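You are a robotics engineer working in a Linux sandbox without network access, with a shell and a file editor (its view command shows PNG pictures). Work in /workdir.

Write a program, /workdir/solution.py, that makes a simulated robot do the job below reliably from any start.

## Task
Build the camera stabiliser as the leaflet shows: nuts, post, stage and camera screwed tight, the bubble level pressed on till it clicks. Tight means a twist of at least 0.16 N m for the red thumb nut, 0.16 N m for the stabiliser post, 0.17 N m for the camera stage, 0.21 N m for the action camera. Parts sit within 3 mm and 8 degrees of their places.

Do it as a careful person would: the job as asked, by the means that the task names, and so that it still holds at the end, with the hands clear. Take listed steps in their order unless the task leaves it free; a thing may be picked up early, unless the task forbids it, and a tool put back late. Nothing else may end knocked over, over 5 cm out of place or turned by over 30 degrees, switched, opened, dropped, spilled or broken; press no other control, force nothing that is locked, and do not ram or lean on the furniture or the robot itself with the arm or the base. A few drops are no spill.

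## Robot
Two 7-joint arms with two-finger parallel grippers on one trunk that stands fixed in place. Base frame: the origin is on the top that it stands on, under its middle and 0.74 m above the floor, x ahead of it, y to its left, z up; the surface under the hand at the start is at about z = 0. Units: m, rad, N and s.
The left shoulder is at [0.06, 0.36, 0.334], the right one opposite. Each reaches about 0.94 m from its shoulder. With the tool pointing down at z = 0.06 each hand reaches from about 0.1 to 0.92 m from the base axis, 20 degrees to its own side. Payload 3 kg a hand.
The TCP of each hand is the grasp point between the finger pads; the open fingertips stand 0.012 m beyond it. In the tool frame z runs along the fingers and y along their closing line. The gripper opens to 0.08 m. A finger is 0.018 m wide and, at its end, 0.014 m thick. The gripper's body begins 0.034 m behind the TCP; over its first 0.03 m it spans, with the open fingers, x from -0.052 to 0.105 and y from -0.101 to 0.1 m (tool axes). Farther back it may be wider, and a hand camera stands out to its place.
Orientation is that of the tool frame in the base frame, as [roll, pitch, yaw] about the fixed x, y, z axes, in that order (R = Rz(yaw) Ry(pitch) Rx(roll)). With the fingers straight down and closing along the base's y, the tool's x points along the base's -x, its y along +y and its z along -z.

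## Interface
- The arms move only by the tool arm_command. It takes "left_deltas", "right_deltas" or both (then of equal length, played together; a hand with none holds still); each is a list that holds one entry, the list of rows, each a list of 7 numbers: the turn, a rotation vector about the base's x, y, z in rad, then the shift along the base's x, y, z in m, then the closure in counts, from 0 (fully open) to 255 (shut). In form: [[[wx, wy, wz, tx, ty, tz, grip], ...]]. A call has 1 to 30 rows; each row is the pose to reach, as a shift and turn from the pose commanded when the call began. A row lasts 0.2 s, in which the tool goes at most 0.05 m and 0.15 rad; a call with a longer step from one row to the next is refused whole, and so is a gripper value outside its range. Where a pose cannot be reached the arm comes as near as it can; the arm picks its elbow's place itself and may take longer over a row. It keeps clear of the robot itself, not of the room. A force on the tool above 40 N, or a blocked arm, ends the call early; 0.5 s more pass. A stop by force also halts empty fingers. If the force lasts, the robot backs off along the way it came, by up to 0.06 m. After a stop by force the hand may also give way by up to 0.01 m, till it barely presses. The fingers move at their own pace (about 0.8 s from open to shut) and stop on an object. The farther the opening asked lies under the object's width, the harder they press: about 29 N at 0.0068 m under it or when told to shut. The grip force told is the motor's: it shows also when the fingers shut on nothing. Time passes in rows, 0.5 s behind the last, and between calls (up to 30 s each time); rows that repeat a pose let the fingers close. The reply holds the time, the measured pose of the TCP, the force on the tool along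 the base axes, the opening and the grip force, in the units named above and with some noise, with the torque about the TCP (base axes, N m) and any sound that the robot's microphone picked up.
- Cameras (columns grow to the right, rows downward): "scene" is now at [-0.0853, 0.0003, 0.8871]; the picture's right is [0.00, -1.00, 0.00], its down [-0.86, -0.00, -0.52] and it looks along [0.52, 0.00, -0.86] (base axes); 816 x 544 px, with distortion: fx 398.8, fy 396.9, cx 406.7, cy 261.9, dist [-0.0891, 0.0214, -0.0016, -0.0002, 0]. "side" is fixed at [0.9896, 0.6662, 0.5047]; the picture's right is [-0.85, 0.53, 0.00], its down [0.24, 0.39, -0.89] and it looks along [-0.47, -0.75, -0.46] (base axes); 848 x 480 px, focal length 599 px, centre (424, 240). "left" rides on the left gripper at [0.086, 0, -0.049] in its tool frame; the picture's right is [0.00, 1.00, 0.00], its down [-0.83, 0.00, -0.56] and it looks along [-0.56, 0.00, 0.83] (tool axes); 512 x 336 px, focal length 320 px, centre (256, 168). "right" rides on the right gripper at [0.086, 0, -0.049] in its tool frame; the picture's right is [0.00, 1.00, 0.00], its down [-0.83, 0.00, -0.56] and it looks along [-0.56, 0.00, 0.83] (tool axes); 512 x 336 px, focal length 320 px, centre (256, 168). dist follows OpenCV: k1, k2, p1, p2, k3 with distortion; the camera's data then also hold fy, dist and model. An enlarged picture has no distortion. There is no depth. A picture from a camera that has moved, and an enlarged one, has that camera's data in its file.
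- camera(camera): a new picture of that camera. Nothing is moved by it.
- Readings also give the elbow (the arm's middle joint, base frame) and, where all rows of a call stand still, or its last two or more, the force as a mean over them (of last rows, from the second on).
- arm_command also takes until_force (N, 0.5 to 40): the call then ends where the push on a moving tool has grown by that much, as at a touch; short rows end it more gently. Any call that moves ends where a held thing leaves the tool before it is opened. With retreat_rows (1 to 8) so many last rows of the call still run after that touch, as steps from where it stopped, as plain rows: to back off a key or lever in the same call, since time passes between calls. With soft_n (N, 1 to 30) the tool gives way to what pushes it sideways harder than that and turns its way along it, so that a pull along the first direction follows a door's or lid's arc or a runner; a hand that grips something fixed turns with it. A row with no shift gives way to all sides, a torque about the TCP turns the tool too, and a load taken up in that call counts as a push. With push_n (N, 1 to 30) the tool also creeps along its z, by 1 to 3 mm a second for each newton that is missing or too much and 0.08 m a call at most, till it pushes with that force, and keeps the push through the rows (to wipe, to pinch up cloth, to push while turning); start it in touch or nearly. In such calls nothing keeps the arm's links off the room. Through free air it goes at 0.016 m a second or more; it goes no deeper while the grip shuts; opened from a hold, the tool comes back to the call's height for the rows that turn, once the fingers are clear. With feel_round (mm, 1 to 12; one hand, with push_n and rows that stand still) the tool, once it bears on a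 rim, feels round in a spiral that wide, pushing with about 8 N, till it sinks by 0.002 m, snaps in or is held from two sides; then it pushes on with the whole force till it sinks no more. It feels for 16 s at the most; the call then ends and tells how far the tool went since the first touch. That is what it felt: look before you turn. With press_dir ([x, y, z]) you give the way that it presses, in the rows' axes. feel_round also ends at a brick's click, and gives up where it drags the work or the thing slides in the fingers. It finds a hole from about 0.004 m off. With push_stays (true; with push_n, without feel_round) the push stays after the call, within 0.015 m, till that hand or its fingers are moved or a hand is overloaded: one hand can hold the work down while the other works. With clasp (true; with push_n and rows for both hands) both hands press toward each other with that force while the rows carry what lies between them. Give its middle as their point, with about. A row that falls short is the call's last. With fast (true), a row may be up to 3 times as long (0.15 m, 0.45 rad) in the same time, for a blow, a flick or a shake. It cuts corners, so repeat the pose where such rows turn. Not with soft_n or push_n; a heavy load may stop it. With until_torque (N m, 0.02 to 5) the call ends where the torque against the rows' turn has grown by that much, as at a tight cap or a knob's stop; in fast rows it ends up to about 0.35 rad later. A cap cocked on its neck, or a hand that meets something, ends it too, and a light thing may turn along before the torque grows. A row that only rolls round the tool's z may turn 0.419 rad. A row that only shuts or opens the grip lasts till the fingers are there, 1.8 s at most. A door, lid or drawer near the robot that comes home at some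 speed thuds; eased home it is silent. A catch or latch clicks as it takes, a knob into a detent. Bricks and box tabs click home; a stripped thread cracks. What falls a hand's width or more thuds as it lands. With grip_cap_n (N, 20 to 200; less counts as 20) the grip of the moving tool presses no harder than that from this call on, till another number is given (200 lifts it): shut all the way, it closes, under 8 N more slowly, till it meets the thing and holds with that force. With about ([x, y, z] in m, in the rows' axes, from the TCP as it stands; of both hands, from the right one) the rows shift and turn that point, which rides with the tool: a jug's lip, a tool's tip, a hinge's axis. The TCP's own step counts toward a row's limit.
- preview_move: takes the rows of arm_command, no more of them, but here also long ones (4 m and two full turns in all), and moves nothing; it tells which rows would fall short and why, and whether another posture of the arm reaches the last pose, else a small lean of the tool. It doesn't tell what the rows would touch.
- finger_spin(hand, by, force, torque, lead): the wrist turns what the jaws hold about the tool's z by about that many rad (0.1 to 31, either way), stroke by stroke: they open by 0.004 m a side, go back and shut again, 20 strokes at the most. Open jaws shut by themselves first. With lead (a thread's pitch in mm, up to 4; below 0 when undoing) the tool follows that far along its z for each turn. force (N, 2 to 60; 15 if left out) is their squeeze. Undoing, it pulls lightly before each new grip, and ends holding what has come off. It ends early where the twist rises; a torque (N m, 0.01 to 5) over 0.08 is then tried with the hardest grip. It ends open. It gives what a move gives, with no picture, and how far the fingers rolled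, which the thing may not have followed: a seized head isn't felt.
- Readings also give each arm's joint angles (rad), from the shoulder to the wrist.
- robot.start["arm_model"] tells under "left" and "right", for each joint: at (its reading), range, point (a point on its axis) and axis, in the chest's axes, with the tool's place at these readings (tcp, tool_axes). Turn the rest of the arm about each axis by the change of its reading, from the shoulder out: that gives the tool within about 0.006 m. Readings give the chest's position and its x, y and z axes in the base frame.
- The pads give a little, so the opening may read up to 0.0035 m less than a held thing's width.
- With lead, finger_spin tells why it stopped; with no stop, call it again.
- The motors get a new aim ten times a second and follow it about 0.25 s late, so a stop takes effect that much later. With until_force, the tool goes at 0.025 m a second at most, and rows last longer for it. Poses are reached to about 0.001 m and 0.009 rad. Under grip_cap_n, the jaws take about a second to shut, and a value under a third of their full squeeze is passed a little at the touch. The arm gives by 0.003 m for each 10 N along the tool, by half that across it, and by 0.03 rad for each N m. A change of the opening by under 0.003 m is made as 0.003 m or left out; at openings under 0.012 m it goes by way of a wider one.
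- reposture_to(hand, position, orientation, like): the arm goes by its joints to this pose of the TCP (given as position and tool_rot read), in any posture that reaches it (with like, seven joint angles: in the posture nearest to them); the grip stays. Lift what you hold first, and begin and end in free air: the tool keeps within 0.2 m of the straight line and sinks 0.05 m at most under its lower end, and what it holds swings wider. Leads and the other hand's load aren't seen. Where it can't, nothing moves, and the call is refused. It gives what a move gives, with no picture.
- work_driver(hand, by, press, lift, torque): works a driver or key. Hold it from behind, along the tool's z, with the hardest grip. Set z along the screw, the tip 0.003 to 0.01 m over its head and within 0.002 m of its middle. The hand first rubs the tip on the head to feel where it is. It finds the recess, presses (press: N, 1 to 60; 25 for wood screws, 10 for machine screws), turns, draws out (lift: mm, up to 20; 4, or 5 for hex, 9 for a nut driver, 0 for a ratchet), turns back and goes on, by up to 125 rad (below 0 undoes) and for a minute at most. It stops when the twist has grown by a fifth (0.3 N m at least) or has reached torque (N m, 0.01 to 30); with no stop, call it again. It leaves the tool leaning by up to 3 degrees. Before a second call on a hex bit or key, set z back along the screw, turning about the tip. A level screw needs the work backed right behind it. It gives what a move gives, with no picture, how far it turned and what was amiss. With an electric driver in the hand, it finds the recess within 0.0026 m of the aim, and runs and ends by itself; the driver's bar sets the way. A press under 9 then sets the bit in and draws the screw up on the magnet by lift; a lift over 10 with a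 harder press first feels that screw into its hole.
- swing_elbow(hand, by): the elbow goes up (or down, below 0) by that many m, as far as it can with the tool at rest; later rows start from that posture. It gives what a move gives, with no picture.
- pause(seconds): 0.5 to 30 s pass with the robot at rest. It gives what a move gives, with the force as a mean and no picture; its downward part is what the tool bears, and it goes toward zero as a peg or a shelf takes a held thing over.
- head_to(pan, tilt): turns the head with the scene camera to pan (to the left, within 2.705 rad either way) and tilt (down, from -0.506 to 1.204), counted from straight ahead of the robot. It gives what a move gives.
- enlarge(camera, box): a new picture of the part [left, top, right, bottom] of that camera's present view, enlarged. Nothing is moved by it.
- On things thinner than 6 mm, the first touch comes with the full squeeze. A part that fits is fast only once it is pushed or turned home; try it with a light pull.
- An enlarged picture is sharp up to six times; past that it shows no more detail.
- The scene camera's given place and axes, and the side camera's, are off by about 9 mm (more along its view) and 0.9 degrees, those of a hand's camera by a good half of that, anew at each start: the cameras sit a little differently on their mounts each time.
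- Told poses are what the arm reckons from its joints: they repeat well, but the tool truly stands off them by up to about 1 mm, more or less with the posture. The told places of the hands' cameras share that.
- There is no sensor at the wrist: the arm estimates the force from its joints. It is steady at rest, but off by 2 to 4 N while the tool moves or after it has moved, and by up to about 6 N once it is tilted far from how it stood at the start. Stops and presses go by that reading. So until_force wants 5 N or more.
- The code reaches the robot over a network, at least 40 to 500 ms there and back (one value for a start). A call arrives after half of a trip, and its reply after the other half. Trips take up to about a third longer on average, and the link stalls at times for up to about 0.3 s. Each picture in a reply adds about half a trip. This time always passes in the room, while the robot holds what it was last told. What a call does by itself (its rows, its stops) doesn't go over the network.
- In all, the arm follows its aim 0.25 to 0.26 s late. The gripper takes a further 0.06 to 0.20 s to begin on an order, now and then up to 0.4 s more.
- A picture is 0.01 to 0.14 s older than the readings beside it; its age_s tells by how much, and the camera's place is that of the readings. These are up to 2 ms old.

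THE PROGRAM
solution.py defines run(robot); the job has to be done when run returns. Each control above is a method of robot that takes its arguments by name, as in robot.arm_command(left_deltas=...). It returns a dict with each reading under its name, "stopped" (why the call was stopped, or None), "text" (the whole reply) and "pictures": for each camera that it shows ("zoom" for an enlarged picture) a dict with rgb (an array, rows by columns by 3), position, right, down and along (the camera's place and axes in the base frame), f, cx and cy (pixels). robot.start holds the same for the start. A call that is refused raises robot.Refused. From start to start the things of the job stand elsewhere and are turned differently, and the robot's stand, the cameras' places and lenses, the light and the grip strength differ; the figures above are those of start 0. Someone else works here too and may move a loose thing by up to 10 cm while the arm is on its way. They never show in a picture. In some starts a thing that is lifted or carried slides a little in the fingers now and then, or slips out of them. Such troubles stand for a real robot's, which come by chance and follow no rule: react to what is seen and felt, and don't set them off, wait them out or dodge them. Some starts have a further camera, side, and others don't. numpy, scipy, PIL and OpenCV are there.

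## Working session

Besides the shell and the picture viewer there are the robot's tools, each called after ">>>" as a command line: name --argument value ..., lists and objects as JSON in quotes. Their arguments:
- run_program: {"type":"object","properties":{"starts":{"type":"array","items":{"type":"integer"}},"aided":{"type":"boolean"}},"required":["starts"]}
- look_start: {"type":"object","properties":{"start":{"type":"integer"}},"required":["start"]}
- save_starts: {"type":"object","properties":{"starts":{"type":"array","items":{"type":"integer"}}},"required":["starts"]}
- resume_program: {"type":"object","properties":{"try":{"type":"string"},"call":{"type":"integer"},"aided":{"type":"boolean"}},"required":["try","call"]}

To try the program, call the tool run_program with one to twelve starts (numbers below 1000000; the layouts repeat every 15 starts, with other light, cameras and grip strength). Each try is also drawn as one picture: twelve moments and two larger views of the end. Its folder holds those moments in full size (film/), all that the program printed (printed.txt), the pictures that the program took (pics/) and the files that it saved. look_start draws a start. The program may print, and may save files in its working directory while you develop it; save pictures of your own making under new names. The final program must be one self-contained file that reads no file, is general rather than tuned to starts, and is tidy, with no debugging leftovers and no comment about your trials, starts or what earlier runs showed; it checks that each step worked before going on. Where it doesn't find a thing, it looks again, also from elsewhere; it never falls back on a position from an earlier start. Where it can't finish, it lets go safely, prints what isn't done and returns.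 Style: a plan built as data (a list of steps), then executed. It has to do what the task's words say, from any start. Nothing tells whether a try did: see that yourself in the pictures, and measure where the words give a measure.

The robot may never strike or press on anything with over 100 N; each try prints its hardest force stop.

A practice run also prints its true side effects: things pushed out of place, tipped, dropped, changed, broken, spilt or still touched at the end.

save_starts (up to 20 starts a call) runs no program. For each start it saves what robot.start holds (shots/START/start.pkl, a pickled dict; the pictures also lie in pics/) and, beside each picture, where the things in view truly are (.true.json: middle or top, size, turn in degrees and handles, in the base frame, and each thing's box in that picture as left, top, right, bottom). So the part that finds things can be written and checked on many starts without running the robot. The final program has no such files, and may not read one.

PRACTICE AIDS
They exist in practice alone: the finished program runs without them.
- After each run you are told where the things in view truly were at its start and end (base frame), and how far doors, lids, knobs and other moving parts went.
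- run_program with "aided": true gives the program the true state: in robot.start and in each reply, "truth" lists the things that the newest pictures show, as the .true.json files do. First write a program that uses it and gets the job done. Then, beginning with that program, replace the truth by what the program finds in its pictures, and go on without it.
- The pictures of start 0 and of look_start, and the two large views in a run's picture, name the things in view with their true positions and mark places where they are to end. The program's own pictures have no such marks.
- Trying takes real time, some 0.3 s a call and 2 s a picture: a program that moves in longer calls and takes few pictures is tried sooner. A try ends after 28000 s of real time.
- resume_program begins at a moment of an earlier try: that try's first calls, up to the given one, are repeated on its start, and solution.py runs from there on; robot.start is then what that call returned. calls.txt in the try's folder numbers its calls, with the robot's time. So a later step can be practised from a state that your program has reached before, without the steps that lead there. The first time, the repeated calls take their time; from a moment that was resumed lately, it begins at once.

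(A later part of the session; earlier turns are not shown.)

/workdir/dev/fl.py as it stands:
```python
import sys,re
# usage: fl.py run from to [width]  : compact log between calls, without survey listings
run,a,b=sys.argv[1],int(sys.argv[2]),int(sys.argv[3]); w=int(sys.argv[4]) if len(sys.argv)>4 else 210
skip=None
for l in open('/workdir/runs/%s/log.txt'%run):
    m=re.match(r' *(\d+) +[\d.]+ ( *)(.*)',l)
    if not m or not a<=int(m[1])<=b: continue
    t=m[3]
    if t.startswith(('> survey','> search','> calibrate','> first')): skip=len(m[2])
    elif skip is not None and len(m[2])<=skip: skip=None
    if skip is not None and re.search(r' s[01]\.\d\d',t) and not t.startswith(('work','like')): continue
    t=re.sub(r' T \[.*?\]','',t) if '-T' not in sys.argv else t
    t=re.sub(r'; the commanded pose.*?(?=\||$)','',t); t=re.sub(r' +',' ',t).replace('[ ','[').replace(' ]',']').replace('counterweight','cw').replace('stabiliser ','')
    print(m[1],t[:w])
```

```bash
cd /workdir && cat src/c_vision.py
```

```text
# ---------------------------------------------------------------------------- vision

ANY = (-1e3, -999, 999, 1e3)
COLOURS = {  # hue, saturation and value, each rising, level and falling, with the mat as reference
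    "dark": (ANY, ANY, (-1, 0, 0.28, 0.40)),
    "steel": (ANY, (-1, 0, 0.14, 0.24), (0.18, 0.28, 9, 10)),
    "brass": ((36, 40, 85, 95), (0.26, 0.40, 9, 10), (0.12, 0.22, 9, 10)),
    "dull brass": ((30, 34, 85, 95), (0.62, 0.72, 9, 10), (0.12, 0.22, 9, 10)),
    "glint": ((50, 60, 100, 125), (0.12, 0.19, 9, 10), (0.70, 0.85, 9, 10)),
    "red": ((-25, -15, 11, 17), (0.40, 0.55, 9, 10), (0.08, 0.15, 9, 10)),
    "orange": ((9, 15, 27, 33), (0.48, 0.60, 9, 10), (0.10, 0.18, 9, 10)),
    "green": ((62, 72, 125, 140), (0.35, 0.50, 9, 10), (0.12, 0.25, 9, 10)),
    "blue": ((180, 195, 240, 255), (0.35, 0.50, 9, 10), (0.06, 0.12, 9, 10)),
    "wood": ((24, 30, 42, 47), (0.30, 0.40, 0.65, 0.78), (0.12, 0.22, 9, 10)),
    "paper": (ANY, (-1, 0, 0.16, 0.24), (0.50, 0.65, 9, 10)),
    "mat": ((38, 44, 62, 75), (0.10, 0.17, 0.29, 0.36), (0.25, 0.40, 0.8, 1.0)),
}
MAT_COLOUR = np.array([0.57, 0.55, 0.44])
DIRECTIONS = 8
PLAUSIBLE, CLEAR, SURE = 0.18, 0.38, 0.48  # scores of likeness
HAIR, CLOSE, WIDE = 1.2 * MM, 4 * MM, 18 * MM  # margins to obstacles


def grid(xs, ys, z):
    return np.array(list(product(np.arange(*xs), np.arange(*ys), [z])))


def camera_pose(picture):
    axes = np.column_stack([picture["right"], picture["down"], picture["along"]])
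    return Pose(picture["position"], Rotation.from_matrix(axes).as_matrix())


class View:
    """A picture, with its camera's pose corrected by the mount's error."""

    def __init__(self, picture, mount, mat_colour):
        self.told = camera_pose(picture)
        self.pose, self.mat_colour = self.told @ mount, mat_colour
        self.in_the_way = []
        self.f, self.centre = picture["f"], np.array([picture["cx"], picture["cy"]]) - 0.5
        self.rgb = cv2.GaussianBlur(picture["rgb"].astype("f4"), (0, 0), 0.9)
        self.tones = np.sqrt(self.rgb * 255 + 400)
        self.size = np.array(self.rgb.shape[1::-1])

    @property
    def eye(self):
        return self.pose.p

    def project(self, points, pose=None):
        Q = (pose or self.pose).local(points)
        return self.centre + self.f * Q[..., :2] / np.maximum(Q[..., 2:], 1e-3)

    def shows(self, pixels, margin=3):
        return ((pixels > margin) & (pixels < self.size - 1 - margin)).all(-1)

    def scale(self, point):
        """Metres to a pixel."""
        return norm(point - self.eye) / self.f

    def on_plane(self, pixels, z):
        rays = np.insert((pixels - self.centre) / self.f, 2, 1, axis=-1) @ self.pose.R.T
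        return self.eye + rays * (z - self.eye[2]) / rays[..., 2:]

    def colour_at(self, points):
        pixels = self.project(points)
        u, v = pixels[self.shows(pixels)].round().astype(int).T
        return np.median(self.rgb[v, u], axis=0)

    def middle_of(self, colour, points):
        """The pixel in the middle of those points that have a colour."""
        pixels = self.project(points)
        pixels = pixels[self.shows(pixels)]
        u, v = pixels.round().astype(int).T
        return np.average(pixels, axis=0, weights=self.colour_map(colour)[v, u] + 1e-3)

    @cached_property
    def colour_maps(self):
        hsv = cv2.cvtColor(self.rgb * (MAT_COLOUR / self.mat_colour).astype("f4"), cv2.COLOR_RGB2HSV)
        channels = (hsv[..., 0] + 60) % 360 - 60, hsv[..., 1], hsv[..., 2]
        maps = {name: np.prod([np.minimum((c - a) / (b - a), (e - c) / (e - d)).clip(0, 1)
                               for c, (a, b, d, e) in zip(channels, ranges)], axis=0)
                for name, ranges in COLOURS.items()}
        maps["brass"] = np.max([maps["brass"], maps["dull brass"], maps["glint"]], axis=0)
        return np.array(list(maps.values()))

    def colour_map(self, colour):
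        return self.colour_maps[list(COLOURS).index(colour)]

    def only(self, colour):
        """This view with nothing in it but the patches of one colour."""
        view = copy(self)
        view.tones = cv2.merge([cv2.GaussianBlur(self.colour_map(colour), (0, 0), 1.5) * 60 + 1000] * 3)
        return view

    @cached_property
    def edge_maps(self):
        """For each direction of an edge, how clearly one runs near each pixel."""
        gx, gy = (cv2.Sobel(self.tones, cv2.CV_32F, *d, scale=1 / 8) for d in ((1, 0), (0, 1)))
        xx, xy, yy = (gx * gx).sum(2), (gx * gy).sum(2), (gy * gy).sum(2)
        energy = xx + yy + 1e-6
        strength = energy / (energy + 30)
        maps = []
        for angle in np.arange(DIRECTIONS) * np.pi / DIRECTIONS:
            c, s = float(np.cos(angle)), float(np.sin(angle))
            aligned = (s * s * xx - 2 * s * c * xy + c * c * yy) / energy
            maps.append(cv2.GaussianBlur(strength * aligned ** 4, (0, 0), 1.0))
        return np.array(maps)

    def tangents(self, points, directions):
        pixels = self.project(points)
        return pixels, unit(self.project(points + 1e-4 * directions) - pixels)

    def edges_near(self, points, directions, reach):
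        """The picture's edges across from the model's: their pixels, normals and weights."""
        pixels, along = self.tangents(points, directions)
        across = along[:, ::-1] * (1, -1)
        span = max(2.0, reach / self.scale(points.mean(0)))
        offsets = np.arange(-np.ceil(span) - 2, np.ceil(span) + 3)
        grid = (pixels[:, None, None] + offsets[:, None, None] * across[:, None, None]
                + np.array([[-1.5], [0], [1.5]]) * along[:, None, None])
        profile = cv2.remap(self.tones, grid.reshape(len(points), -1, 2).astype("f4"), None, cv2.INTER_LINEAR,
                            borderMode=cv2.BORDER_REPLICATE).reshape(len(points), -1, 3, 3).mean(2)
        slope = norm(profile[:, 2:] - profile[:, :-2]) / 2
        before, here, after, offsets = slope[:, :-2], slope[:, 1:-1], slope[:, 2:], offsets[2:-2]
        peaks = (here >= after) & (here > before)
        best = np.arange(len(points)), np.argmax(peaks * np.sqrt(here) * np.exp(-0.7 * (offsets / span) ** 2), 1)
        light = profile[best[0][:, None], best[1][:, None] + np.arange(5)] ** 4  # a lens blurs light, not tones
        a, b, c = np.log(1 + norm(light[:, 2:] - light[:, :-2])).T
        shift = offsets[best[1]] + np.clip((a - c) / 2 / np.minimum(a - 2 * b + c, -1e-6), -1.2, 1.2)
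        return pixels + shift[:, None] * across, across, np.clip((here[best] - 1) / 5, 0, 1) * peaks.any(1)

    def in_sight(self, points, others):
        return self.shows(self.project(points)) & ~hidden(points, self.eye, [*others, *self.in_the_way])


def spacing(kind):
    return max(1.5 * MM, kind.radius / 40)


def fit(things, views, reaches, give, others=(), mount=False, about=None):
    """Moves the things as one, so that their edges meet those in the pictures.

    `reaches` are the search widths in mm, pass by pass. `give` is how far the present pose may
    be off: along x, y, z in mm and round them in degrees, about the middle or a given point. With
    `mount`, the error of the camera's mount is found as well, given to the views and returned.
    """
    give = np.r_[give, [10, 10, 10, 1, 1, 1] * mount] * np.tile(np.repeat([MM, DEG], 3), 1 + mount)
    middle = np.mean([t.centre for t in things], axis=0) if about is None else about
    error, moved = views[0].told.inverse() @ views[0].pose, np.zeros(len(give))
    for reach in reaches:
        found = []
        for view, thing in product(views, things):
            points, tangents = thing.outline(view.eye, spacing(thing.kind))
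            seen = view.in_sight(points, [t for t in (*things, *others) if t is not thing])
            if seen.any():
                found.append((view, points[seen], *view.edges_near(points[seen], tangents[seen], reach * MM)))
        if not found:
            break

        def changes(x):
            x = x * give
            motion = Pose().turned(x[3:6], middle).shifted(x[:3])
            return motion, error @ Pose(x[6:9], turn(x[9:])) if mount else None

        def misses(x):
            motion, fixed = changes(x)
            return np.concatenate([((view.project(motion(points), fixed and view.told @ fixed) - pixels) * across)
                                   .sum(1) * view.scale(middle) / MM for view, points, pixels, across, _ in found])

        x = np.zeros(len(give))
        miss, trust = misses(x), np.concatenate([f[-1] for f in found])
        J = np.column_stack([(misses(1e-3 * e) - miss) / 1e-3 for e in np.eye(len(x))])
        for share in (0.6, 0.6, 0.3, 0.3, 0.3):
            weights = trust / (1 + ((miss + J @ x) / (share * reach)) ** 2) / reach
            x = -np.linalg.solve(J.T @ (J * weights[:, None]) + np.eye(len(x)), J.T @ (weights * miss) + moved)
        motion, fixed = changes(x)
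        middle, moved = motion(middle), moved + x
        for thing in things:
            thing.pose = motion @ thing.pose
        if mount:
            error = fixed
            for view in views:
                view.pose = view.told @ error
    return error


def likeness(things, views, others=(), enough=np.inf):
    """From 0 to 1: how well the things' edges and colours agree with the pictures.

    It is lowered if most of their outline is out of sight, unless `enough` points of it show.
    """
    edges, colours, total = [], [], 0
    for view, thing in product(views, things):
        hiding = [t for t in (*things, *others) if t is not thing]
        points, tangents = thing.outline(view.eye, spacing(thing.kind))
        seen = view.in_sight(points, hiding)
        total += len(points)
        if seen.any():
            slack = max(0.4 * MM, 0.9 * view.scale(thing.centre), thing.kind.radius / 150)
            pixels, _, trust = view.edges_near(points[seen], tangents[seen], 1.5 * slack)
            miss = norm(pixels - view.project(points[seen])) * view.scale(thing.centre)
            edges.extend(trust * np.exp(-(miss / slack) ** 2))
            points, colour = thing.face(view.eye)
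            seen = view.in_sight(points, hiding)
            u, v = view.project(points[seen]).round().astype(int).T
            colours.extend(view.colour_maps[colour[seen], v, u])
    if not edges or not colours:
        return 0.0
    return np.mean(edges) * (0.2 + 0.8 * np.mean(colours)) * min(1, len(edges) / min(total / 1.5, enough))


def marks(thing, views, others):
    """From 0 to 1: how well the colours agree, with each of the thing's solids counting alike."""
    shares = []
    for solid in thing.kind.solids:
        skin, normals = solid.skin(max(solid.radius / 4, MM))
        found = []
        for view in views:
            facing = (normals * unit(thing.pose.local(view.eye) - skin)).sum(1) > 0.3
            points = thing.pose(skin[facing] - normals[facing] * 0.05 * MM)
            u, v = view.project(points[view.in_sight(points, [thing, *others])]).round().astype(int).T
            found.extend(view.colour_map(solid.colour)[v, u])
        if len(found) > 8:
            shares.append(np.mean(found))
    return np.mean(shares or [0])


def slide(view, thing, others, window):
    """Shifts the thing to where the picture looks most like it, and scores it there."""
    points, tangents = thing.outline(view.eye, max(2.5 * MM, thing.kind.radius / 25))
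    seen = ~hidden(points, view.eye, others)
    pixels, along = view.tangents(points[seen], tangents[seen])
    direction = np.round(np.arctan2(along[:, 1], along[:, 0]) / np.pi * DIRECTIONS).astype(int) % DIRECTIONS
    skin, colour = thing.face(view.eye)
    shown = ~hidden(skin, view.eye, others)
    if min(seen.mean(), shown.mean()) < 0.3:
        return
    span = int(window / view.scale(thing.centre))
    shifts = np.array(list(product(np.arange(-span, span + 1, 1 if span < 12 else 2), repeat=2)))

    def mean(maps, layer, at):
        u, v = (np.clip(at[:, k, None].round().astype(int) + shifts[:, k], 0, view.size[k] - 1) for k in (0, 1))
        return maps[layer[:, None], v, u].mean(0)

    scores = (mean(view.edge_maps, direction, pixels)
              * (0.1 + mean(view.colour_maps, colour[shown], view.project(skin[shown]))))
    target = view.on_plane(view.project(thing.centre) + shifts[scores.argmax()], thing.centre[2])
    thing.pose, thing.score = thing.pose.shifted(target - thing.centre), scores.max()


def blobs(view, kind, region):
    """Pixels where the picture has a patch of the kind's colour and size, the clearest first."""
    solid = kind.solids[0]
    size = np.sort(solid.half)[1] / view.scale(view.on_plane(view.size / 2, 0))
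    shrink = max(1.0, size / 6)
    colours = {solid.colour, "steel" if kind is STAGE else "green" if kind is LEVEL else solid.colour}

    def blurred(image, by):
        image = cv2.resize(image, None, fx=1 / shrink, fy=1 / shrink, interpolation=cv2.INTER_AREA)
        return cv2.GaussianBlur(image, (0, 0), by * size / shrink)

    ground = cv2.medianBlur(view.tones.clip(0, 255).astype("u1"), 2 * min(int(3 * size), 100) + 1)
    stands_out = (norm(view.tones - ground) / 20).clip(0.2, 1)
    match = np.max([view.colour_map(c) for c in colours], axis=0) * stands_out
    enclosed = np.sort([blurred(edges, 1.0) for edges in view.edge_maps], axis=0)[:5].mean(0)
    match = (blurred(match, 0.7) - blurred(match, 1.8)) * enclosed / (enclosed + 0.02)
    v, u = np.nonzero((match == cv2.dilate(match, np.ones((5, 5)))) & (match > 0.02))
    pixels = ((np.c_[u, v] + 0.5) * shrink - 0.5)[np.argsort(-match[v, u])]
    return pixels[region(view.on_plane(pixels, MAT_HEIGHT + min(kind.height / 2, 0.03)))]


def nearest_to_rays(eyes, points):
    across = [np.eye(3) - np.outer(d, d) for d in unit(np.array(points) - eyes)]
    return np.linalg.solve(sum(across) + 1e-3 * np.eye(3), sum(A @ p for A, p in zip(across, points)) + 1e-3 * points[0])


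class Bench:
    """What is known to stand on the bench."""

    def __init__(self):
        self.clear()

    def clear(self):
        self.mat, self.fixtures, self.built, self.loose = None, [], [], []

    @property
    def things(self):
        return [t for t in (self.mat, *self.fixtures, *self.built, *self.loose) if t]

    def outside(self, points):
        """How far points lie beyond the mat's edge, seen from above."""
        return (np.abs(self.mat.pose.local(points)[..., :2]) - MAT.solids[1].half[:2]).max(-1)

    def in_area(self, points):
        """Whether points lie on or near the mat, and not behind the leaflet."""
        inside = self.outside(points) < 0.16
        for leaflet in self.fixtures[:1]:
            local = leaflet.pose.local(points)
            inside &= (local[..., 1] < 0.01) | (np.abs(local[..., 0]) > LEAFLET.solids[0].half[0])
        return inside

    @property
    def foot(self):
        return self.built[0]

    def move_work(self, pose):
        """Puts the foot there, with all that is built on it."""
        foot = self.foot.pose
        motion = Pose().turned(Z * (pose.yaw - foot.yaw), foot.p).shifted(pose.p - foot.p)
        for thing in self.built:
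            thing.pose = motion @ thing.pose

    @contextmanager
    def without(self, thing):
        things = self.loose if thing in self.loose else self.built
        index = things.index(thing)
        things.remove(thing)
        try:
            yield
        finally:
            things.insert(index, thing)

    def apart_from(self, *things):
        return [t for t in self.things if t not in things]

    def is_clear(self, spheres, margin, close_to=()):
        """Whether spheres keep a margin; near some things, and then the ground, a hair is enough."""
        centres, radii = spheres[:, :3], spheres[:, 3]
        if (centres[:, 2] - radii).min() < (HAIR if close_to else margin):
            return False
        things, grown = self.things, radii[:, None] + margin
        middles = np.array([thing.centre for thing in things])
        apart = norm(middles - middles.clip((centres - grown).min(0), (centres + grown).max(0)))
        for thing in (thing for thing, distance in zip(things, apart) if distance < thing.kind.radius):
            needed = radii + (HAIR if close_to and thing in (self.mat, *close_to) else margin)
            near = (norm(centres - thing.centre) < thing.kind.radius + needed) & (centres[:, 2] < thing.top + needed)
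            if near.any() and (thing.distance(centres[near]) < needed[near]).any():
                return False
        return True

    def intrusion(self, spheres):
        """How far spheres reach into the clutter that may lie to the left and right of the mat."""
        beyond = np.abs(self.mat.pose.local(spheres[:, :3])[:, 0]) - MAT.solids[1].half[0] - 0.05
        return max(0.0, (np.minimum(beyond, 0.1 - spheres[:, 2]) + spheres[:, 3]).max())

    def height_over_ground(self, kind, pose):
        points = pose(kind.hull)
        on_mat = self.outside(points) < 0 if self.mat else kind is not MAT
        return (points[:, 2] - MAT_HEIGHT * on_mat).min()

    def rest(self, view, kind, pose):
        """The pose, moved along the line of sight till the thing lies on the ground."""
        for _ in range(3):
            sight = view.eye - pose(kind.centre)
            pose = pose.shifted(-sight / sight[2] * self.height_over_ground(kind, pose))
        return pose

    def attitudes(self, kind, place):
        """The orientations in which a kind can lie at a place; upright comes first."""
        if kind in (MAT, LEAFLET):
            return [turn(Z * (90 + a) * DEG) for a in range(-15, 16, 3)]
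        found, step = [], 22.5 if kind.round and kind.radius < 0.05 else 15
        for up in kind.rests:
            yaws = [0] if kind.round and abs(up[2]) == 1 else np.arange(0, 180 if kind.reversible else 360, step)
            found += [turn(Z * yaw * DEG) @ turn(swing(up, Z)) for yaw in yaws]
        if kind.round and abs(self.outside(place)) < kind.radius + 0.008:
            beyond = self.mat.pose.local(place)[:2]
            near = np.abs(beyond) > MAT.solids[1].half[:2] - kind.radius - 0.008
            for out in {(near[0], 0), (0, near[1]), tuple(near)} - {(0, 0)}:
                axis = np.cross(Z, self.mat.pose.R[:, :2] @ unit(np.sign(beyond) * out))
                found += [turn(axis * a * DEG) @ turn(swing(up, Z))
                          for a in (14, 26, 38, 50) for up in kind.rests if abs(up[2]) == 1]
        return found

    def candidates(self, view, kind, pixel, others, only_upright=False):
        """The likeliest ways for a kind to lie at a pixel, fitted and scored."""
        anchor = kind.solids[0]
        place = view.on_plane(pixel, MAT_HEIGHT + anchor.pose.p[2])
        window = np.clip(anchor.half.max() - 0.4 * np.median(anchor.half), 0.009, 0.07)
        found = []
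        for R in self.attitudes(kind, place)[:1 if only_upright else None]:
            found.append(Thing(kind, self.rest(view, kind, Pose(place - R @ anchor.pose.p, R))))
            slide(view, found[-1], others, window)
        found = sorted(found, key=lambda t: -t.score)[:8 if kind in (HANDLE, CAMERA) else 4]
        for thing in found:
            standing = thing.pose.tilt < DEG
            lean = 0 if standing and (kind.round or kind.radius > 0.1) else 6
            coarse = max(1, kind.radius / 0.06)
            if window > 0.03:
                slide(view, thing, others, window / 2)
            for reaches in ((4 * coarse, 3 * coarse), (2 * coarse, 1.5)):
                thing.pose = self.rest(view, kind, thing.pose)
                fit([thing], [view], reaches, (10, 10, 0, lean, lean, 10), others)
            thing.score = likeness([thing], [view], others) * (1 if standing else 0.92)
        return sorted(found, key=lambda t: -t.score)

    def resolve(self, thing, views):
        """The best way for a thing to lie, by several views of it. Its small marks tell its ends apart."""
        kind, others, anchor = thing.kind, self.apart_from(thing), thing.kind.solids[0].pose.p

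        def refined(guess):
            fit([guess], views, (5, 3, 2, 1.5, 1), (4, 4, 4, 8, 8, 8), others)
            guess.score = likeness([guess], views, others)
            return guess

        def merit(guess):
            sunk = min(0.0, self.height_over_ground(kind, guess.pose) + 2 * MM)
            return guess.score * np.exp(sunk / (10 * MM)) * (0.5 + marks(guess, views, others))

        guesses = [self.candidates(view, kind, view.project(thing.pose(anchor)), others) for view in views]
        crossing = nearest_to_rays([v.eye for v in views], [g[0].centre for g in guesses])
        guesses = [g.moved(Pose(crossing - g.centre)) for found in guesses for g in found[:3]] + [copy(thing)]
        best = max(map(refined, guesses), key=merit)
        for _ in range(2):
            flipped = [Thing(kind, best.pose.turned(axis * np.pi, best.pose(anchor))) for axis in best.pose.R.T]
            before, best = best, max([best, *map(refined, flipped)], key=merit)
            if best is before or kind.round:
                break
        return best

    def recognise(self, views, wanted, region, known, expected=()):
        """Finds up to the wanted number of each kind, apart from the known things."""
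        found = []
        for big, (only_upright, needed) in product((True, False), ((True, CLEAR), (False, PLAUSIBLE))):
            others, guesses = [*known, *found], []
            lacking = {k: n - sum(t.kind is k for t in found) for k, n in wanted.items()
                       if (k.radius > 0.035) == big and (k.round or not only_upright)}
            for view, kind in product(views, lacking):
                hints = [view.project(t.pose(kind.solids[0].pose.p)) for t in expected if t.kind is kind]
                pixels = np.vstack([*hints, blobs(view, kind, region)])
                pixels = pixels[~hidden(view.on_plane(pixels, 0.015), view.eye, others)]
                for pixel in pixels[:lacking[kind] + (16 if only_upright else 5 if big else 10)] if lacking[kind] else ():
                    if big and any(t.kind is kind and t.score > SURE for t, _ in guesses):
                        break
                    guesses.append((self.candidates(view, kind, pixel, others, only_upright)[0], view))
            accepted = []
            for guess, view in sorted(guesses, key=lambda g: -g[0].score):
                points = guess.pose(guess.kind.hull)
                taken = hidden(points + 0.2 * (points - view.eye), view.eye, accepted).mean() > 0.6
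                clash = any((t.distance(points) < -2 * MM).mean() > 0.04 or norm(t.centre - guess.centre) < 0.01
                            for t in (*others, *accepted) if t.kind is not MAT)
                if guess.score > needed and lacking[guess.kind] and region(guess.centre) and not (taken or clash):
                    accepted.append(guess)
                    lacking[guess.kind] -= 1
            found += accepted
        return found
```

```bash
cd /workdir && python dev/fl.py 028_start70 100 310 200 | grep -v "^[0-9]* work 0" | grep -v "arm_command\|enlarge\|preview" | head -150
```

```text
100 height -1.3 True large cw [495.4 -71.6 22.7] yaw 90.1 tilt 0.0 s0.49 | err [0.4 -0.6 -1.3] true yaw -17.0 tilt 0 foot foot [495.4 0.1 12.] yaw 90.1 tilt 0.0 s0.00 | err [0.4 0.1 -0.1] true yaw 90.0 ti
100 === STEP 4 put on a large cw wall 267
100 > fetch 
100 > examine right large cw
101 . r n6 g0 p [373.3 -248.8 137.2] yaw 0.2 tilt 0.0 F [0.5, -0.4, -0.2] gap 80.0 gf 0 el 0.66 q 
103 . r n13 g0 p [403.4 -256.4 104.3] yaw 90.1 tilt 0.1 F [-0.1, 0.0, 0.9] gap 80.0 gf 0 el 0.65 q [0.6 -0. -0.3 2.9 -0. 0.3 -1.3] 
104 large cw [403.9 -249.9 12.] yaw 1.8 tilt 0.0 s0.54 | err [-0.1 0.1 0.] true yaw 14.0 tilt 0
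104 > grip right large cw 
105 . r n2 g63 p [403.5 -249.3 80.1] yaw 91.9 tilt 0.2 F [0.6, -0.1, 0.2] gap 60.0 gf 0 el 0.64 q 
106 likeness grip 0.62 large cw [403.6 -250.5 11.9] yaw 1.8 tilt 0.0 s0.54 | err [-0.4 -0.5 -0.1] true yaw 14.0 tilt 0
107 . r n1 g63 p [403.7 -250.1 69.8] yaw 91.8 tilt 0.1 F [0.8, 0.6, -0.3] gap 60.0 gf 0 el 0.64 q 
108 . r n5 g63 _force=8 p [403.1 -250.3 25.3] yaw 91.8 tilt 0.1 F [0.7, -0.2, -0.3] gap 60.0 gf 0 el 0.61 q 
109 . r n1 g255 p [403.2 -249.8 25.1] yaw 91.9 tilt 0.1 F [1.3, -0.8, -1.6] gap 44.5 gf 27 el 0.61 q 
109 grasp [403.9 -249.9 25.5] yaw -88.2 tilt 180.0 gap 60 margin 18 cost 0.26 load [0.7 -0. 13.2] yaw -89.9 tilt 179.9
110 . r n3 g255 p [403.6 -250.1 45.6] yaw 91.8 tilt 0.2 F [0.1, 0.6, -0.2] gap 44.5 gf 0 el 0.62 q 
111 . r n2 g255 p [403.6 -250.2 49.3] yaw 91.9 tilt 0.1 F [0.0, -0.1, -0.8] gap 2.2 gf 0 el 0.63 q stopped in row 1: the held thing left the tool; 
111 FAILED the large cw slipped out of the fingers
111 > free_hands
112 . r n1 g209 p [403.4 -250.3 49.3] yaw 91.9 tilt 0.1 F [-0.2, 0.1, -1.0] gap 14.0 gf 0 el 0.63 q 
113 . r n3 g209 p [403.2 -250.8 104.3] yaw 91.9 tilt 0.1 F [2.1, -0.1, -0.8] gap 14.0 gf 0 el 0.65 q 
113 > survey
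114 . r n7 g209 p [403.2 -250.3 380.3] yaw 91.9 tilt 0.1 F [0.3, 0.4, -1.1] gap 14.0 gf 0 el 0.63 q 
115 . r repo n1 g0 p [359.9 -620.1 360.] yaw -34.4 tilt 0.1 F [1.0, 0.2, 0.3] gap 14.0 gf 0 el 0.65 q 
117 cpu survey 9
117 === STEP 4 put on a large cw wall 306
117 > fetch 
117 > examine right large cw
118 . r n12 g0 p [389.5 -226.8 137.6] yaw -60.1 tilt 0.2 F [1.1, -0.5, -0.3] gap 80.0 gf 0 el 0.66 q [-0. -0.2 0.4 2.9 0.2 0.4 1.3] 
120 . r n13 g0 p [398.8 -253.7 104.9] yaw 30.2 tilt 0.2 F [0.9, -0.2, 0.7] gap 80.0 gf 0 el 0.65 q [0.1 -0. 0.2 2.9 0. 0.3 -0.3] 
121 large cw [404.7 -250.5 12.] yaw -0.7 tilt 0.0 s0.54 | err [-0.3 0.5 0.] true yaw 18.0 tilt 0
121 > grip right large cw 
122 . r n2 g63 p [405.1 -250.9 80.6] yaw 29.6 tilt 0.2 F [-0.2, -0.3, 0.3] gap 60.0 gf 0 el 0.64 q 
123 likeness grip 0.59 large cw [404.2 -250.8 11.9] yaw -0.7 tilt 0.0 s0.54 | err [-0.8 0.2 -0.1] true yaw 18.0 tilt 0
124 . r n1 g63 p [404.3 -250.7 70.6] yaw 29.6 tilt 0.2 F [0.1, -0.2, 0.0] gap 60.0 gf 0 el 0.64 q 
125 . r n5 g63 _force=8 p [404.3 -251. 25.3] yaw 29.6 tilt 0.2 F [0.3, -0.2, -0.6] gap 60.0 gf 0 el 0.61 q 
126 . r n1 g255 p [404.2 -251. 25.3] yaw 29.6 tilt 0.2 F [0.5, 0.0, -0.5] gap 45.3 gf 27 el 0.61 q 
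126 grasp [404.7 -250.5 25.5] yaw -150.7 tilt 180.0 gap 60 margin 18 cost 0.26 load [-0. 0. 13.4] yaw -149.7 tilt 179.8
127 . r n3 g255 p [404.1 -251.1 45.5] yaw 29.6 tilt 0.3 F [0.2, 0.6, -1.5] gap 45.3 gf 27 el 0.62 q 
128 . r n2 g255 p [404.1 -251.4 80.8] yaw 29.6 tilt 0.2 F [1.2, 0.2, -2.6] gap 45.3 gf 28 el 0.64 q 
129 . r n9 g255 p [495.4 71.9 124.2] yaw 0.5 tilt 0.3 F [1.1, -0.4, -1.3] gap 45.3 gf 28 el 0.57 q [0.5 0.5 0.2 2. -0.2 0.7 0.9] 
129 > thread_on right 
129 > line_up right 
130 likeness measure_load 0.63 large cw [495.6 72.3 110.6] yaw -29.6 tilt 0.2 s0.54 | err [-0.4 0.3 -0.4] true yaw -11.0 tilt 0
130 likeness measure_load 0.62 large cw [495.8 72.3 110.4] yaw -29.6 tilt 0.0 s0.54 | err [-0.2 0.2 -0.6] true yaw -11.0 tilt 0
130 likeness measure_load 0.14 large cw [495.8 72.2 103.3] yaw -29.6 tilt 2.0 s0.54 | err [-0.4 0.2 -7.7] true yaw -11.0 tilt 0
130 tip [495. 72.4 65.8] home [494.9 72.1 47.6] yaw -179.4 tilt 179.8 load [-0.2 0.3 13.6] yaw -149.7 tilt 179.8 foot [494.8 0.4 12.] yaw 89.7 tilt 0.0
131 . r n5 g255 p [494.8 71.6 82.6] yaw 0.5 tilt 0.3 F [0.5, 0.3, -0.6] gap 45.3 gf 27 el 0.56 q 
132 . r n7 g255 _force=8 p [495.3 71.5 47.8] yaw 0.5 tilt 0.3 F [1.4, 0.1, -0.9] gap 45.3 gf 27 el 0.54 q 
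133 . r n1 g72 p [495.4 71.4 47.9] yaw 0.5 tilt 0.3 F [1.4, 0.4, -0.1] gap 57.3 gf 0 el 0.54 q 
134 . r n3 g72 p [495.1 71.6 102.6] yaw 0.5 tilt 0.3 F [1.5, -0.3, -0.3] gap 57.3 gf 0 el 0.56 q 
134 > sight right large cw
135 . r n5 g0 p [485.4 65.1 135.1] yaw 30.2 tilt 0.1 F [0.7, 0.0, -0.3] gap 80.0 gf 0 el 0.58 q 
136 height 0.0 True large cw [495.2 71.8 34.] yaw 89.7 tilt 0.0 s0.48 | err [-0.8 -0.2 0.] true yaw -11.0 tilt 0 foot foot [494.7 -0.1 12.] yaw 89.7 tilt 0.0 s0.00 | err [-0.3 -0.1 -0.1] true yaw 90.0 til
136 === STEP 5 put on a large cw wall 349
136 > fetch 
136 > examine right large cw
137 . r n5 g0 p [627.9 108.5 149.9] yaw -0.0 tilt 0.2 F [0.2, 0.1, 0.9] gap 80.0 gf 0 el 0.50 q 
138 FAILED the large cw is not where it was seen
138 FAILED the large cw is not where it was seen
138 > free_hands
139 . r n1 g0 p [627.5 108.7 149.7] yaw 0.1 tilt 0.2 F [0.4, -0.1, 0.7] gap 80.0 gf 0 el 0.50 q 
140 . r n3 g0 p [627.4 108.5 204.8] yaw 0.1 tilt 0.2 F [1.3, -0.5, 0.5] gap 80.0 gf 0 el 0.52 q 
140 > survey
141 . r n5 g0 p [561.1 53.6 380.1] yaw -0.0 tilt 0.3 F [-0.2, 0.6, -0.4] gap 80.0 gf 0 el 0.61 q 
142 . r repo n1 g0 p [361.6 -619.1 360.] yaw -34.5 tilt 0.2 F [0.5, -0.1, -0.9] gap 80.0 gf 0 el 0.65 q 
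145 cpu survey 9
145 === STEP 5 put on a large cw wall 373
145 > fetch 
145 > examine left large cw
146 . l n30 g0 p [318.5 404.7 132.7] yaw 158.2 tilt 19.3 F [-0.9, 0.2, 0.5] gap 80.0 gf 0 el 0.65 q [0.6 -0.4 -0.8 2.9 -0.6 0.9 -3.1] 
147 . l n2 g0 p [317.2 396.8 125.1] yaw 149.9 tilt 20.2 F [-2.4, 1.0, 0.4] gap 80.0 gf 0 el 0.65 q 
148 FAILED the large cw is not where it was seen
148 FAILED the large cw is not where it was seen
148 > free_hands
149 . l n1 g0 p [317.3 396.9 125.2] yaw 150.0 tilt 20.1 F [-2.3, 1.0, 0.4] gap 80.0 gf 0 el 0.65 q 
150 . l n3 g0 p [334. 387.3 177.1] yaw 150.0 tilt 20.1 F [-2.8, -1.2, -1.7] gap 80.0 gf 0 el 0.64 q 
150 > survey
151 . l n6 g0 p [333.4 387.6 379.7] yaw 150.0 tilt 20.0 F [-2.3, -0.8, -1.1] gap 80.0 gf 0 el 0.61 q 
152 . l repo n1 g0 p [360.5 619.8 359.8] yaw 34.5 tilt 0.0 F [-0.2, -1.4, -1.7] gap 80.0 gf 0 el 0.65 q 
155 cpu survey 9
155 === STEP 5 put on a large cw wall 409
155 > fetch 
155 > examine right large cw
156 . r n30 g0 p [316.4 -402.4 133.1] yaw -158.3 tilt 19.6 F [0.5, -0.7, 1.3] gap 80.0 gf 0 el 0.65 q [0.6 -0.4 -0.8 2.9 -0.6 0.9 -3.1] 
157 . r n2 g0 p [315.5 -395.3 126.1] yaw -149.7 tilt 20.1 F [0.0, 0.1, 1.2] gap 80.0 gf 0 el 0.65 q 
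158 FAILED the large cw is not where it was seen
158 FAILED the large cw is not where it was seen
158 > free_hands
159 . r n1 g0 p [315.5 -395.3 126.2] yaw -149.8 tilt 20.1 F [0.1, 0.2, 1.2] gap 80.0 gf 0 el 0.65 q 
160 . r n3 g0 p [331.6 -385.4 178.4] yaw -149.8 tilt 20.1 F [0.9, 0.0, 0.8] gap 80.0 gf 0 el 0.64 q 
160 > survey
161 . r n6 g0 p [331.1 -384.4 379.7] yaw -149.8 tilt 19.9 F [0.5, 1.1, -0.2] gap 80.0 gf 0 el 0.60 q 
162 . r repo n1 g0 p [360.1 -620.6 360.] yaw -34.5 tilt 0.1 F [0.2, 0.9, 0.5] gap 80.0 gf 0 el 0.65 q 
165 === STEP 5 put on a large cw wall 440
165 > fetch 
165 > survey
168 cpu survey 8
168 > search large cw
169 . r n8 g0 p [542. -418.2 227.3] yaw 0.4 tilt 0.2 F [-0.4, -0.4, 0.7] gap 80.0 gf 0 el 0.65 q 
171 . r n6 g0 p [361.1 -419.6 244.8] yaw -0.1 tilt 14.8 F [0.7, 1.4, -0.5] gap 80.0 gf 0 el 0.65 q 
173 . r n7 g0 p [541.2 -278.7 227.1] yaw 0.1 tilt 0.2 F [1.4, -0.3, -0.4] gap 80.0 gf 0 el 0.65 q 
174 > examine right large cw
175 . r n6 g0 p [509.3 -92.7 155.7] yaw 0.1 tilt 0.2 F [0.0, -0.7, 1.3] gap 80.0 gf 0 el 0.63 q 
176 FAILED the large cw is not where it was seen
176 FAILED the large cw is not where it was seen
176 cpu fetch 11
176 > free_hands
177 . r n1 g0 p [509.4 -93.2 155.5] yaw 0.1 tilt 0.2 F [0.2, -1.0, 1.1] gap 80.0 gf 0 el 0.63 q 
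178 . r n3 g0 p [509.5 -92.9 210.8] yaw 0.1 tilt 0.4 F [1.2, 0.1, 0.3] gap 80.0 gf 0 el 0.64 q 
178 > survey
179 . r n5 g0 p [509.3 -93.4 380.] yaw 0.1 tilt 0.3 F [-0.2, -0.1, 0.4] gap 80.0 gf 0 el 0.66 q 
180 . r repo n1 g0 p [359.2 -621. 361.] yaw -34.2 tilt 0.4 F [-0.2, 0.9, 1.3] gap 80.0 gf 0 el 0.65 q 
183 cpu survey 8
183 === STEP 5 put on a large cw wall 492
183 > fetch 
183 > survey
186 cpu survey 9
186 > examine left large cw
187 . l n11 g0 p [363.1 254. 158.7] yaw -0.1 tilt 15.1 F [-2.4, -0.1, 0.2] gap 80.0 gf 0 el 0.66 q [0.2 -0.2 0.1 2.8 0.1 0.8 0.2] 
189 . l n13 g0 p [373.7 250.4 163.8] yaw -90.1 tilt 0.1 F [-1.4, -0.5, -1.0] gap 80.0 gf 0 el 0.66 q [0.4 -0.3 -0. 2.9 -0. 0.5 -1.2] 
190 FAILED the two views of the large cw do not agree
190 FAILED the two views of the large cw do not agree
190 cpu fetch 12
190 > free_hands
191 . l n1 g0 p [373.6 250.4 163.8] yaw -90.0 tilt 0.1 F [-1.5, -0.8, -1.1] gap 80.0 gf 0 el 0.66 q 
192 . l n3 g0 p [373.2 250.5 218.8] yaw -90.0 tilt 0.1 F [-0.5, -0.3, -1.6] gap 80.0 gf 0 el 0.65 q 
192 > survey
193 . l n5 g0 p [372.8 250.2 380.2] yaw -90.1 tilt 0.1 F [-2.1, 0.6, -0.7] gap 80.0 gf 0 el 0.62 q 
194 . l repo n1 g0 p [360. 620.5 359.8] yaw 34.5 tilt 0.1 F [0.3, 0.0, 0.0] gap 80.0 gf 0 el 0.65 q 
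197 cpu survey 9
197 === STEP 5 put on a large cw wall 547
197 > fetch 
197 > survey
200 cpu survey 9
200 > examine left large cw
201 . l n11 g0 p [363.8 253.2 158.9] yaw -0.0 tilt 15.0 F [0.4, -0.6, -0.5] gap 80.0 gf 0 el 0.66 q [0.2 -0.2 0.1 2.8 0.2 0.8 0.2] 
203 . l n30 g0 p [379.6 292.2 198.8] yaw 149.8 tilt 0.2 F [-1.0, 0.3, -0.3] gap 80.0 gf 0 el 0.65 q [0.6 -0.5 -0.5 2.9 -0.4 0.7 -3.2] 
204 . l n2 g0 p [379.1 291.9 163.4] yaw 149.8 tilt 0.2 F [-1.8, 0.1, -0.1] gap 80.0 gf 0 el 0.65 q 
205 FAILED the two views of the large cw do not agree
205 FAILED the two views of the large cw do not agree
205 cpu fetch 12
205 > free_hands
206 . l n1 g0 p [379. 292. 163.4] yaw 149.9 tilt 0.2 F [-1.8, 0.3, 0.0] gap 80.0 gf 0 el 0.65 q 
207 . l n3 g0 p [379.3 292.2 218.7] yaw 149.9 tilt 0.2 F [-0.3, 0.5, -2.2] gap 80.0 gf 0 el 0.64 q 
207 > survey
208 . l n5 g0 p [379.2 291.9 380.1] yaw 149.8 tilt 0.2 F [-1.9, -1.1, -1.4] gap 80.0 gf 0 el 0.61 q 
209 . l repo n1 g0 p [359.6 620. 360.2] yaw 34.6 tilt 0.2 F [-0.7, 0.6, 0.4] gap 80.0 gf 0 el 0.65 q 
212 cpu survey 8
212 === STEP 5 put on a large cw wall 602
212 > fetch 
```

View /workdir/runs/028_start70/film.png

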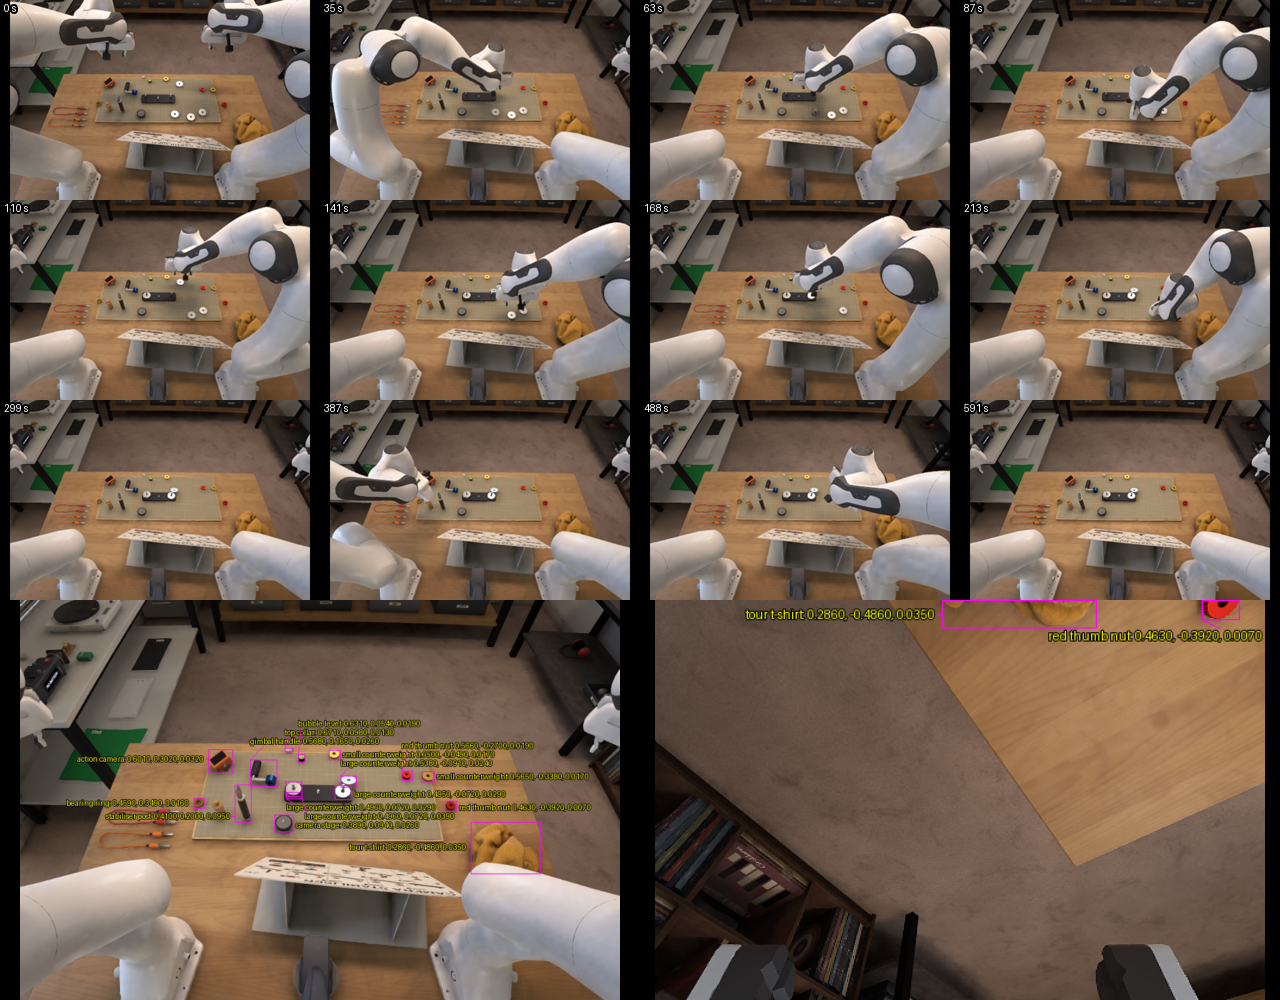

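```bash
cd /workdir && ls runs/028_start70 | sed -n 80,140p; ls runs/028_start70/pics | sed -n 1,400p | awk 'NR%2==0' | tr '\n' ' ' | head -c 2500; sed -n '/^ *62 /,/^ *80 /p' runs/028_start70/log.txt | cut -c1-230 | grep -v "s0\.[0-9][0-9] *$" | head -60
```

```text
v0205_68_failed_examine.jpg
v0205_69_failed_examine.jpg
v0212_70_survey.jpg
v0212_71_survey.jpg
v0212_72_survey.jpg
v0217_73_failed_examine.jpg
v0217_74_failed_examine.jpg
v0224_75_survey.jpg
v0224_76_survey.jpg
v0224_77_survey.jpg
v0227_78_survey.jpg
v0227_79_survey.jpg
v0227_80_survey.jpg
v0230_81_failed_examine.jpg
v0237_82_survey.jpg
v0237_83_survey.jpg
v0237_84_survey.jpg
v0240_85_survey.jpg
v0240_86_survey.jpg
v0240_87_survey.jpg
v0258_88_search.jpg
v0258_89_search.jpg
v0258_90_search.jpg
v0262_91_failed_examine.jpg
v0269_92_survey.jpg
v0269_93_survey.jpg
v0269_94_survey.jpg
v0272_95_survey.jpg
v0272_96_survey.jpg
v0272_97_survey.jpg
v0302_100_search.jpg
v0302_98_search.jpg
v0302_99_search.jpg
000_left.png 000_right.png 000_scene.png 000_side.png 007_scene.png 008_zoom.png 009_zoom.png 010_zoom.png 013_zoom.png 015_zoom.png 018_zoom.png 020_zoom.png 023_zoom.png 025_zoom.png 027_zoom.png 033_zoom.png 035_zoom.png 038_zoom.png 040_zoom.png 043_zoom.png 045_zoom.png 047_zoom.png 050_zoom.png 053_zoom.png 055_zoom.png 058_zoom.png 066_zoom.png 076_zoom.png 079_zoom.png 081_zoom.png 084_zoom.png 097_zoom.png 098_zoom.png 101_zoom.png 103_zoom.png 105_zoom.png 114_zoom.png 122_zoom.png 124_zoom.png 126_zoom.png 128_zoom.png 140_zoom.png 141_zoom.png 144_zoom.png 146_zoom.png 148_zoom.png 156_zoom.png 163_zoom.png 165_zoom.png 170_zoom.png 171_zoom.png 172_zoom.png 176_zoom.png 181_zoom.png 182_zoom.png 183_zoom.png 187_zoom.png 192_zoom.png 193_zoom.png 194_zoom.png 195_zoom.png 197_zoom.png 198_zoom.png 200_zoom.png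 202_zoom.png 204_zoom.png 207_zoom.png 212_zoom.png 213_zoom.png 214_zoom.png 215_zoom.png 216_zoom.png 217_zoom.png 220_zoom.png 222_zoom.png 227_zoom.png 228_zoom.png 229_zoom.png 230_zoom.png 232_zoom.png 233_zoom.png 235_zoom.png 239_zoom.png 244_zoom.png 245_zoom.png 246_zoom.png 249_zoom.png 252_zoom.png 257_zoom.png 258_zoom.png 259_zoom.png 260_zoom.png 262_zoom.png 263_zoom.png 266_zoom.png 272_zoom.png 273_zoom.png 274_zoom.png 275_zoom.png 276_zoom.png 277_zoom.png 279_zoom.png 281_zoom.png 283_zoom.png 286_zoom.png 288_zoom.png 290_zoom.png 294_zoom.png 296_zoom.png 301_zoom.png 306_zoom.png 307_zoom.png 308_zoom.png 309_zoom.png 310_zoom.png 311_zoom.png 313_zoom.png 316_zoom.png 318_zoom.png 320_zoom.png 322_zoom.png 324_zoom.png 328_zoom.png 330_zoom.png 332_zoom.png 335_zoom.png 337_zoom.png 339_zoom.png 341_zoom.png 343_zoom.png    62  107.5   work 0.71 [494.6   0.3  12. ] yaw 89.9 tilt 0.0
   62  107.5   height 0.1 True large counterweight [494.8  72.1  24.1] yaw 89.9 tilt 0.0 s0.50 | err [-0.2  0.1  0.1] true yaw 51.0 tilt 0 foot stabiliser foot [494.6   0.3  12. ] yaw 89.9 tilt 0.0 s0.00 | err [-0.4  0.3 -0.1] tru
   62  107.5  === STEP 3 put on a large counterweight wall 188
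   62  107.5  > fetch 
   62  107.5   > examine right large counterweight
   63  110.0    . r  n6 g0 p [ 579.3 -132.3  137.6] yaw -0.2 tilt 0.2 F [0.2, -0.2, -0.1] T [-0.03, -0.05, -0.11] gap 80.0 gf 0 el 0.60 q  
   65  113.7    . r  n13 g0 p [ 608.4 -138.9  104.3] yaw 89.9 tilt 0.2 F [1.0, -1.1, 1.2] T [-0.03, 0.04, -0.04] gap 80.0 gf 0 el 0.56 q [-0.2  0.6  0.6  2.  -0.5  0.7 -0.8] 
   66  113.7    large counterweight [ 608.  -131.9   12. ] yaw 179.7 tilt 0.0 s0.50 | err [-0.   0.1  0. ] true yaw -1.0 tilt 0
   66  113.7   > grip right large counterweight  
   67  115.8    . r  n2 g63 p [ 608.4 -131.8   80.6] yaw 89.8 tilt 0.2 F [1.6, 0.6, -0.2] T [-0.04, 0.07, -0.14] gap 60.0 gf 0 el 0.55 q  
   68  115.8    likeness grip 0.60 large counterweight [ 607.6 -132.3   11.9] yaw 179.7 tilt 0.0 s0.50 | err [-0.4 -0.3 -0.1] true yaw -1.0 tilt 0
   69  116.8    . r  n1 g63 p [ 607.8 -132.6   70.6] yaw 89.8 tilt 0.2 F [-0.8, -0.8, 0.0] T [0.13, -0.09, 0.02] gap 60.0 gf 0 el 0.55 q  
   70  119.2    . r  n5 g63 _force=8 p [ 608.6 -132.4   25.7] yaw 89.8 tilt 0.2 F [0.2, 1.5, 1.2] T [-0.17, -0.06, -0.02] gap 60.0 gf 0 el 0.52 q  
   71  120.8    . r  n1 g255 p [ 608.3 -132.3   25.6] yaw 89.5 tilt 0.2 F [0.7, 1.2, 0.6] T [-0.18, 0.02, -0.02] gap 45.6 gf 27 el 0.52 q  
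   71  120.8    grasp [ 608.  -131.9   25.5] yaw -90.3 tilt 180.0 gap 60 margin 18 cost 0.26 load [ 0.1  0.  13.7] yaw 89.8 tilt 179.8
   72  122.1   . r  n3 g255 p [ 607.7 -132.7   45.6] yaw 89.4 tilt 0.2 F [0.7, 0.7, -1.6] T [-0.01, 0.01, -0.22] gap 45.6 gf 27 el 0.53 q  
   73  123.1   . r  n2 g255 p [ 607.9 -131.8   80.6] yaw 89.5 tilt 0.2 F [0.3, 1.0, -0.5] T [-0.08, -0.16, -0.26] gap 45.6 gf 26 el 0.55 q  
   74  125.4  . r  n11 g255 p [510.5 -79.7 119.2] yaw 24.7 tilt 0.7 F [0.4, -0.9, 0.2] T [0.09, -0.12, -0.09] gap 0.0 gf 21 el 0.61 q [ 0.1  0.3  0.5  2.3 -0.3  0.6  0.3] stopped in row 9: the held thing left the tool; 
   74  125.4  > free_hands
   75  126.3   . r  n1 g216 p [510.5 -79.7 119. ] yaw 24.8 tilt 0.7 F [1.0, 0.2, 0.0] T [-0.03, -0.08, -0.1] gap 12.0 gf 0 el 0.61 q  
   76  127.5   . r  n3 g216 p [509.7 -79.8 174.6] yaw 24.8 tilt 0.7 F [-0.4, -0.4, -0.9] T [-0.05, -0.08, -0.17] gap 12.0 gf 0 el 0.63 q  
   76  127.5  > survey
   77  129.4   . r  n6 g216 p [509.2 -79.5 379.8] yaw 24.8 tilt 0.7 F [1.1, 0.7, -0.5] T [-0.08, 0.03, -0.11] gap 12.0 gf 0 el 0.66 q  
   78  131.8   . r repo n1 g0 p [ 360.1 -620.5  360.2] yaw -34.5 tilt 0.1 F [1.0, -0.2, -0.3] T [0.11, -0.1, -0.24] gap 12.0 gf 0 el 0.65 q  
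   80  131.8   work 0.49 [495.2  -0.   12. ] yaw 90.4 tilt 0.0
```

View /workdir/runs/028_start70/v0176_53_failed_examine.jpg

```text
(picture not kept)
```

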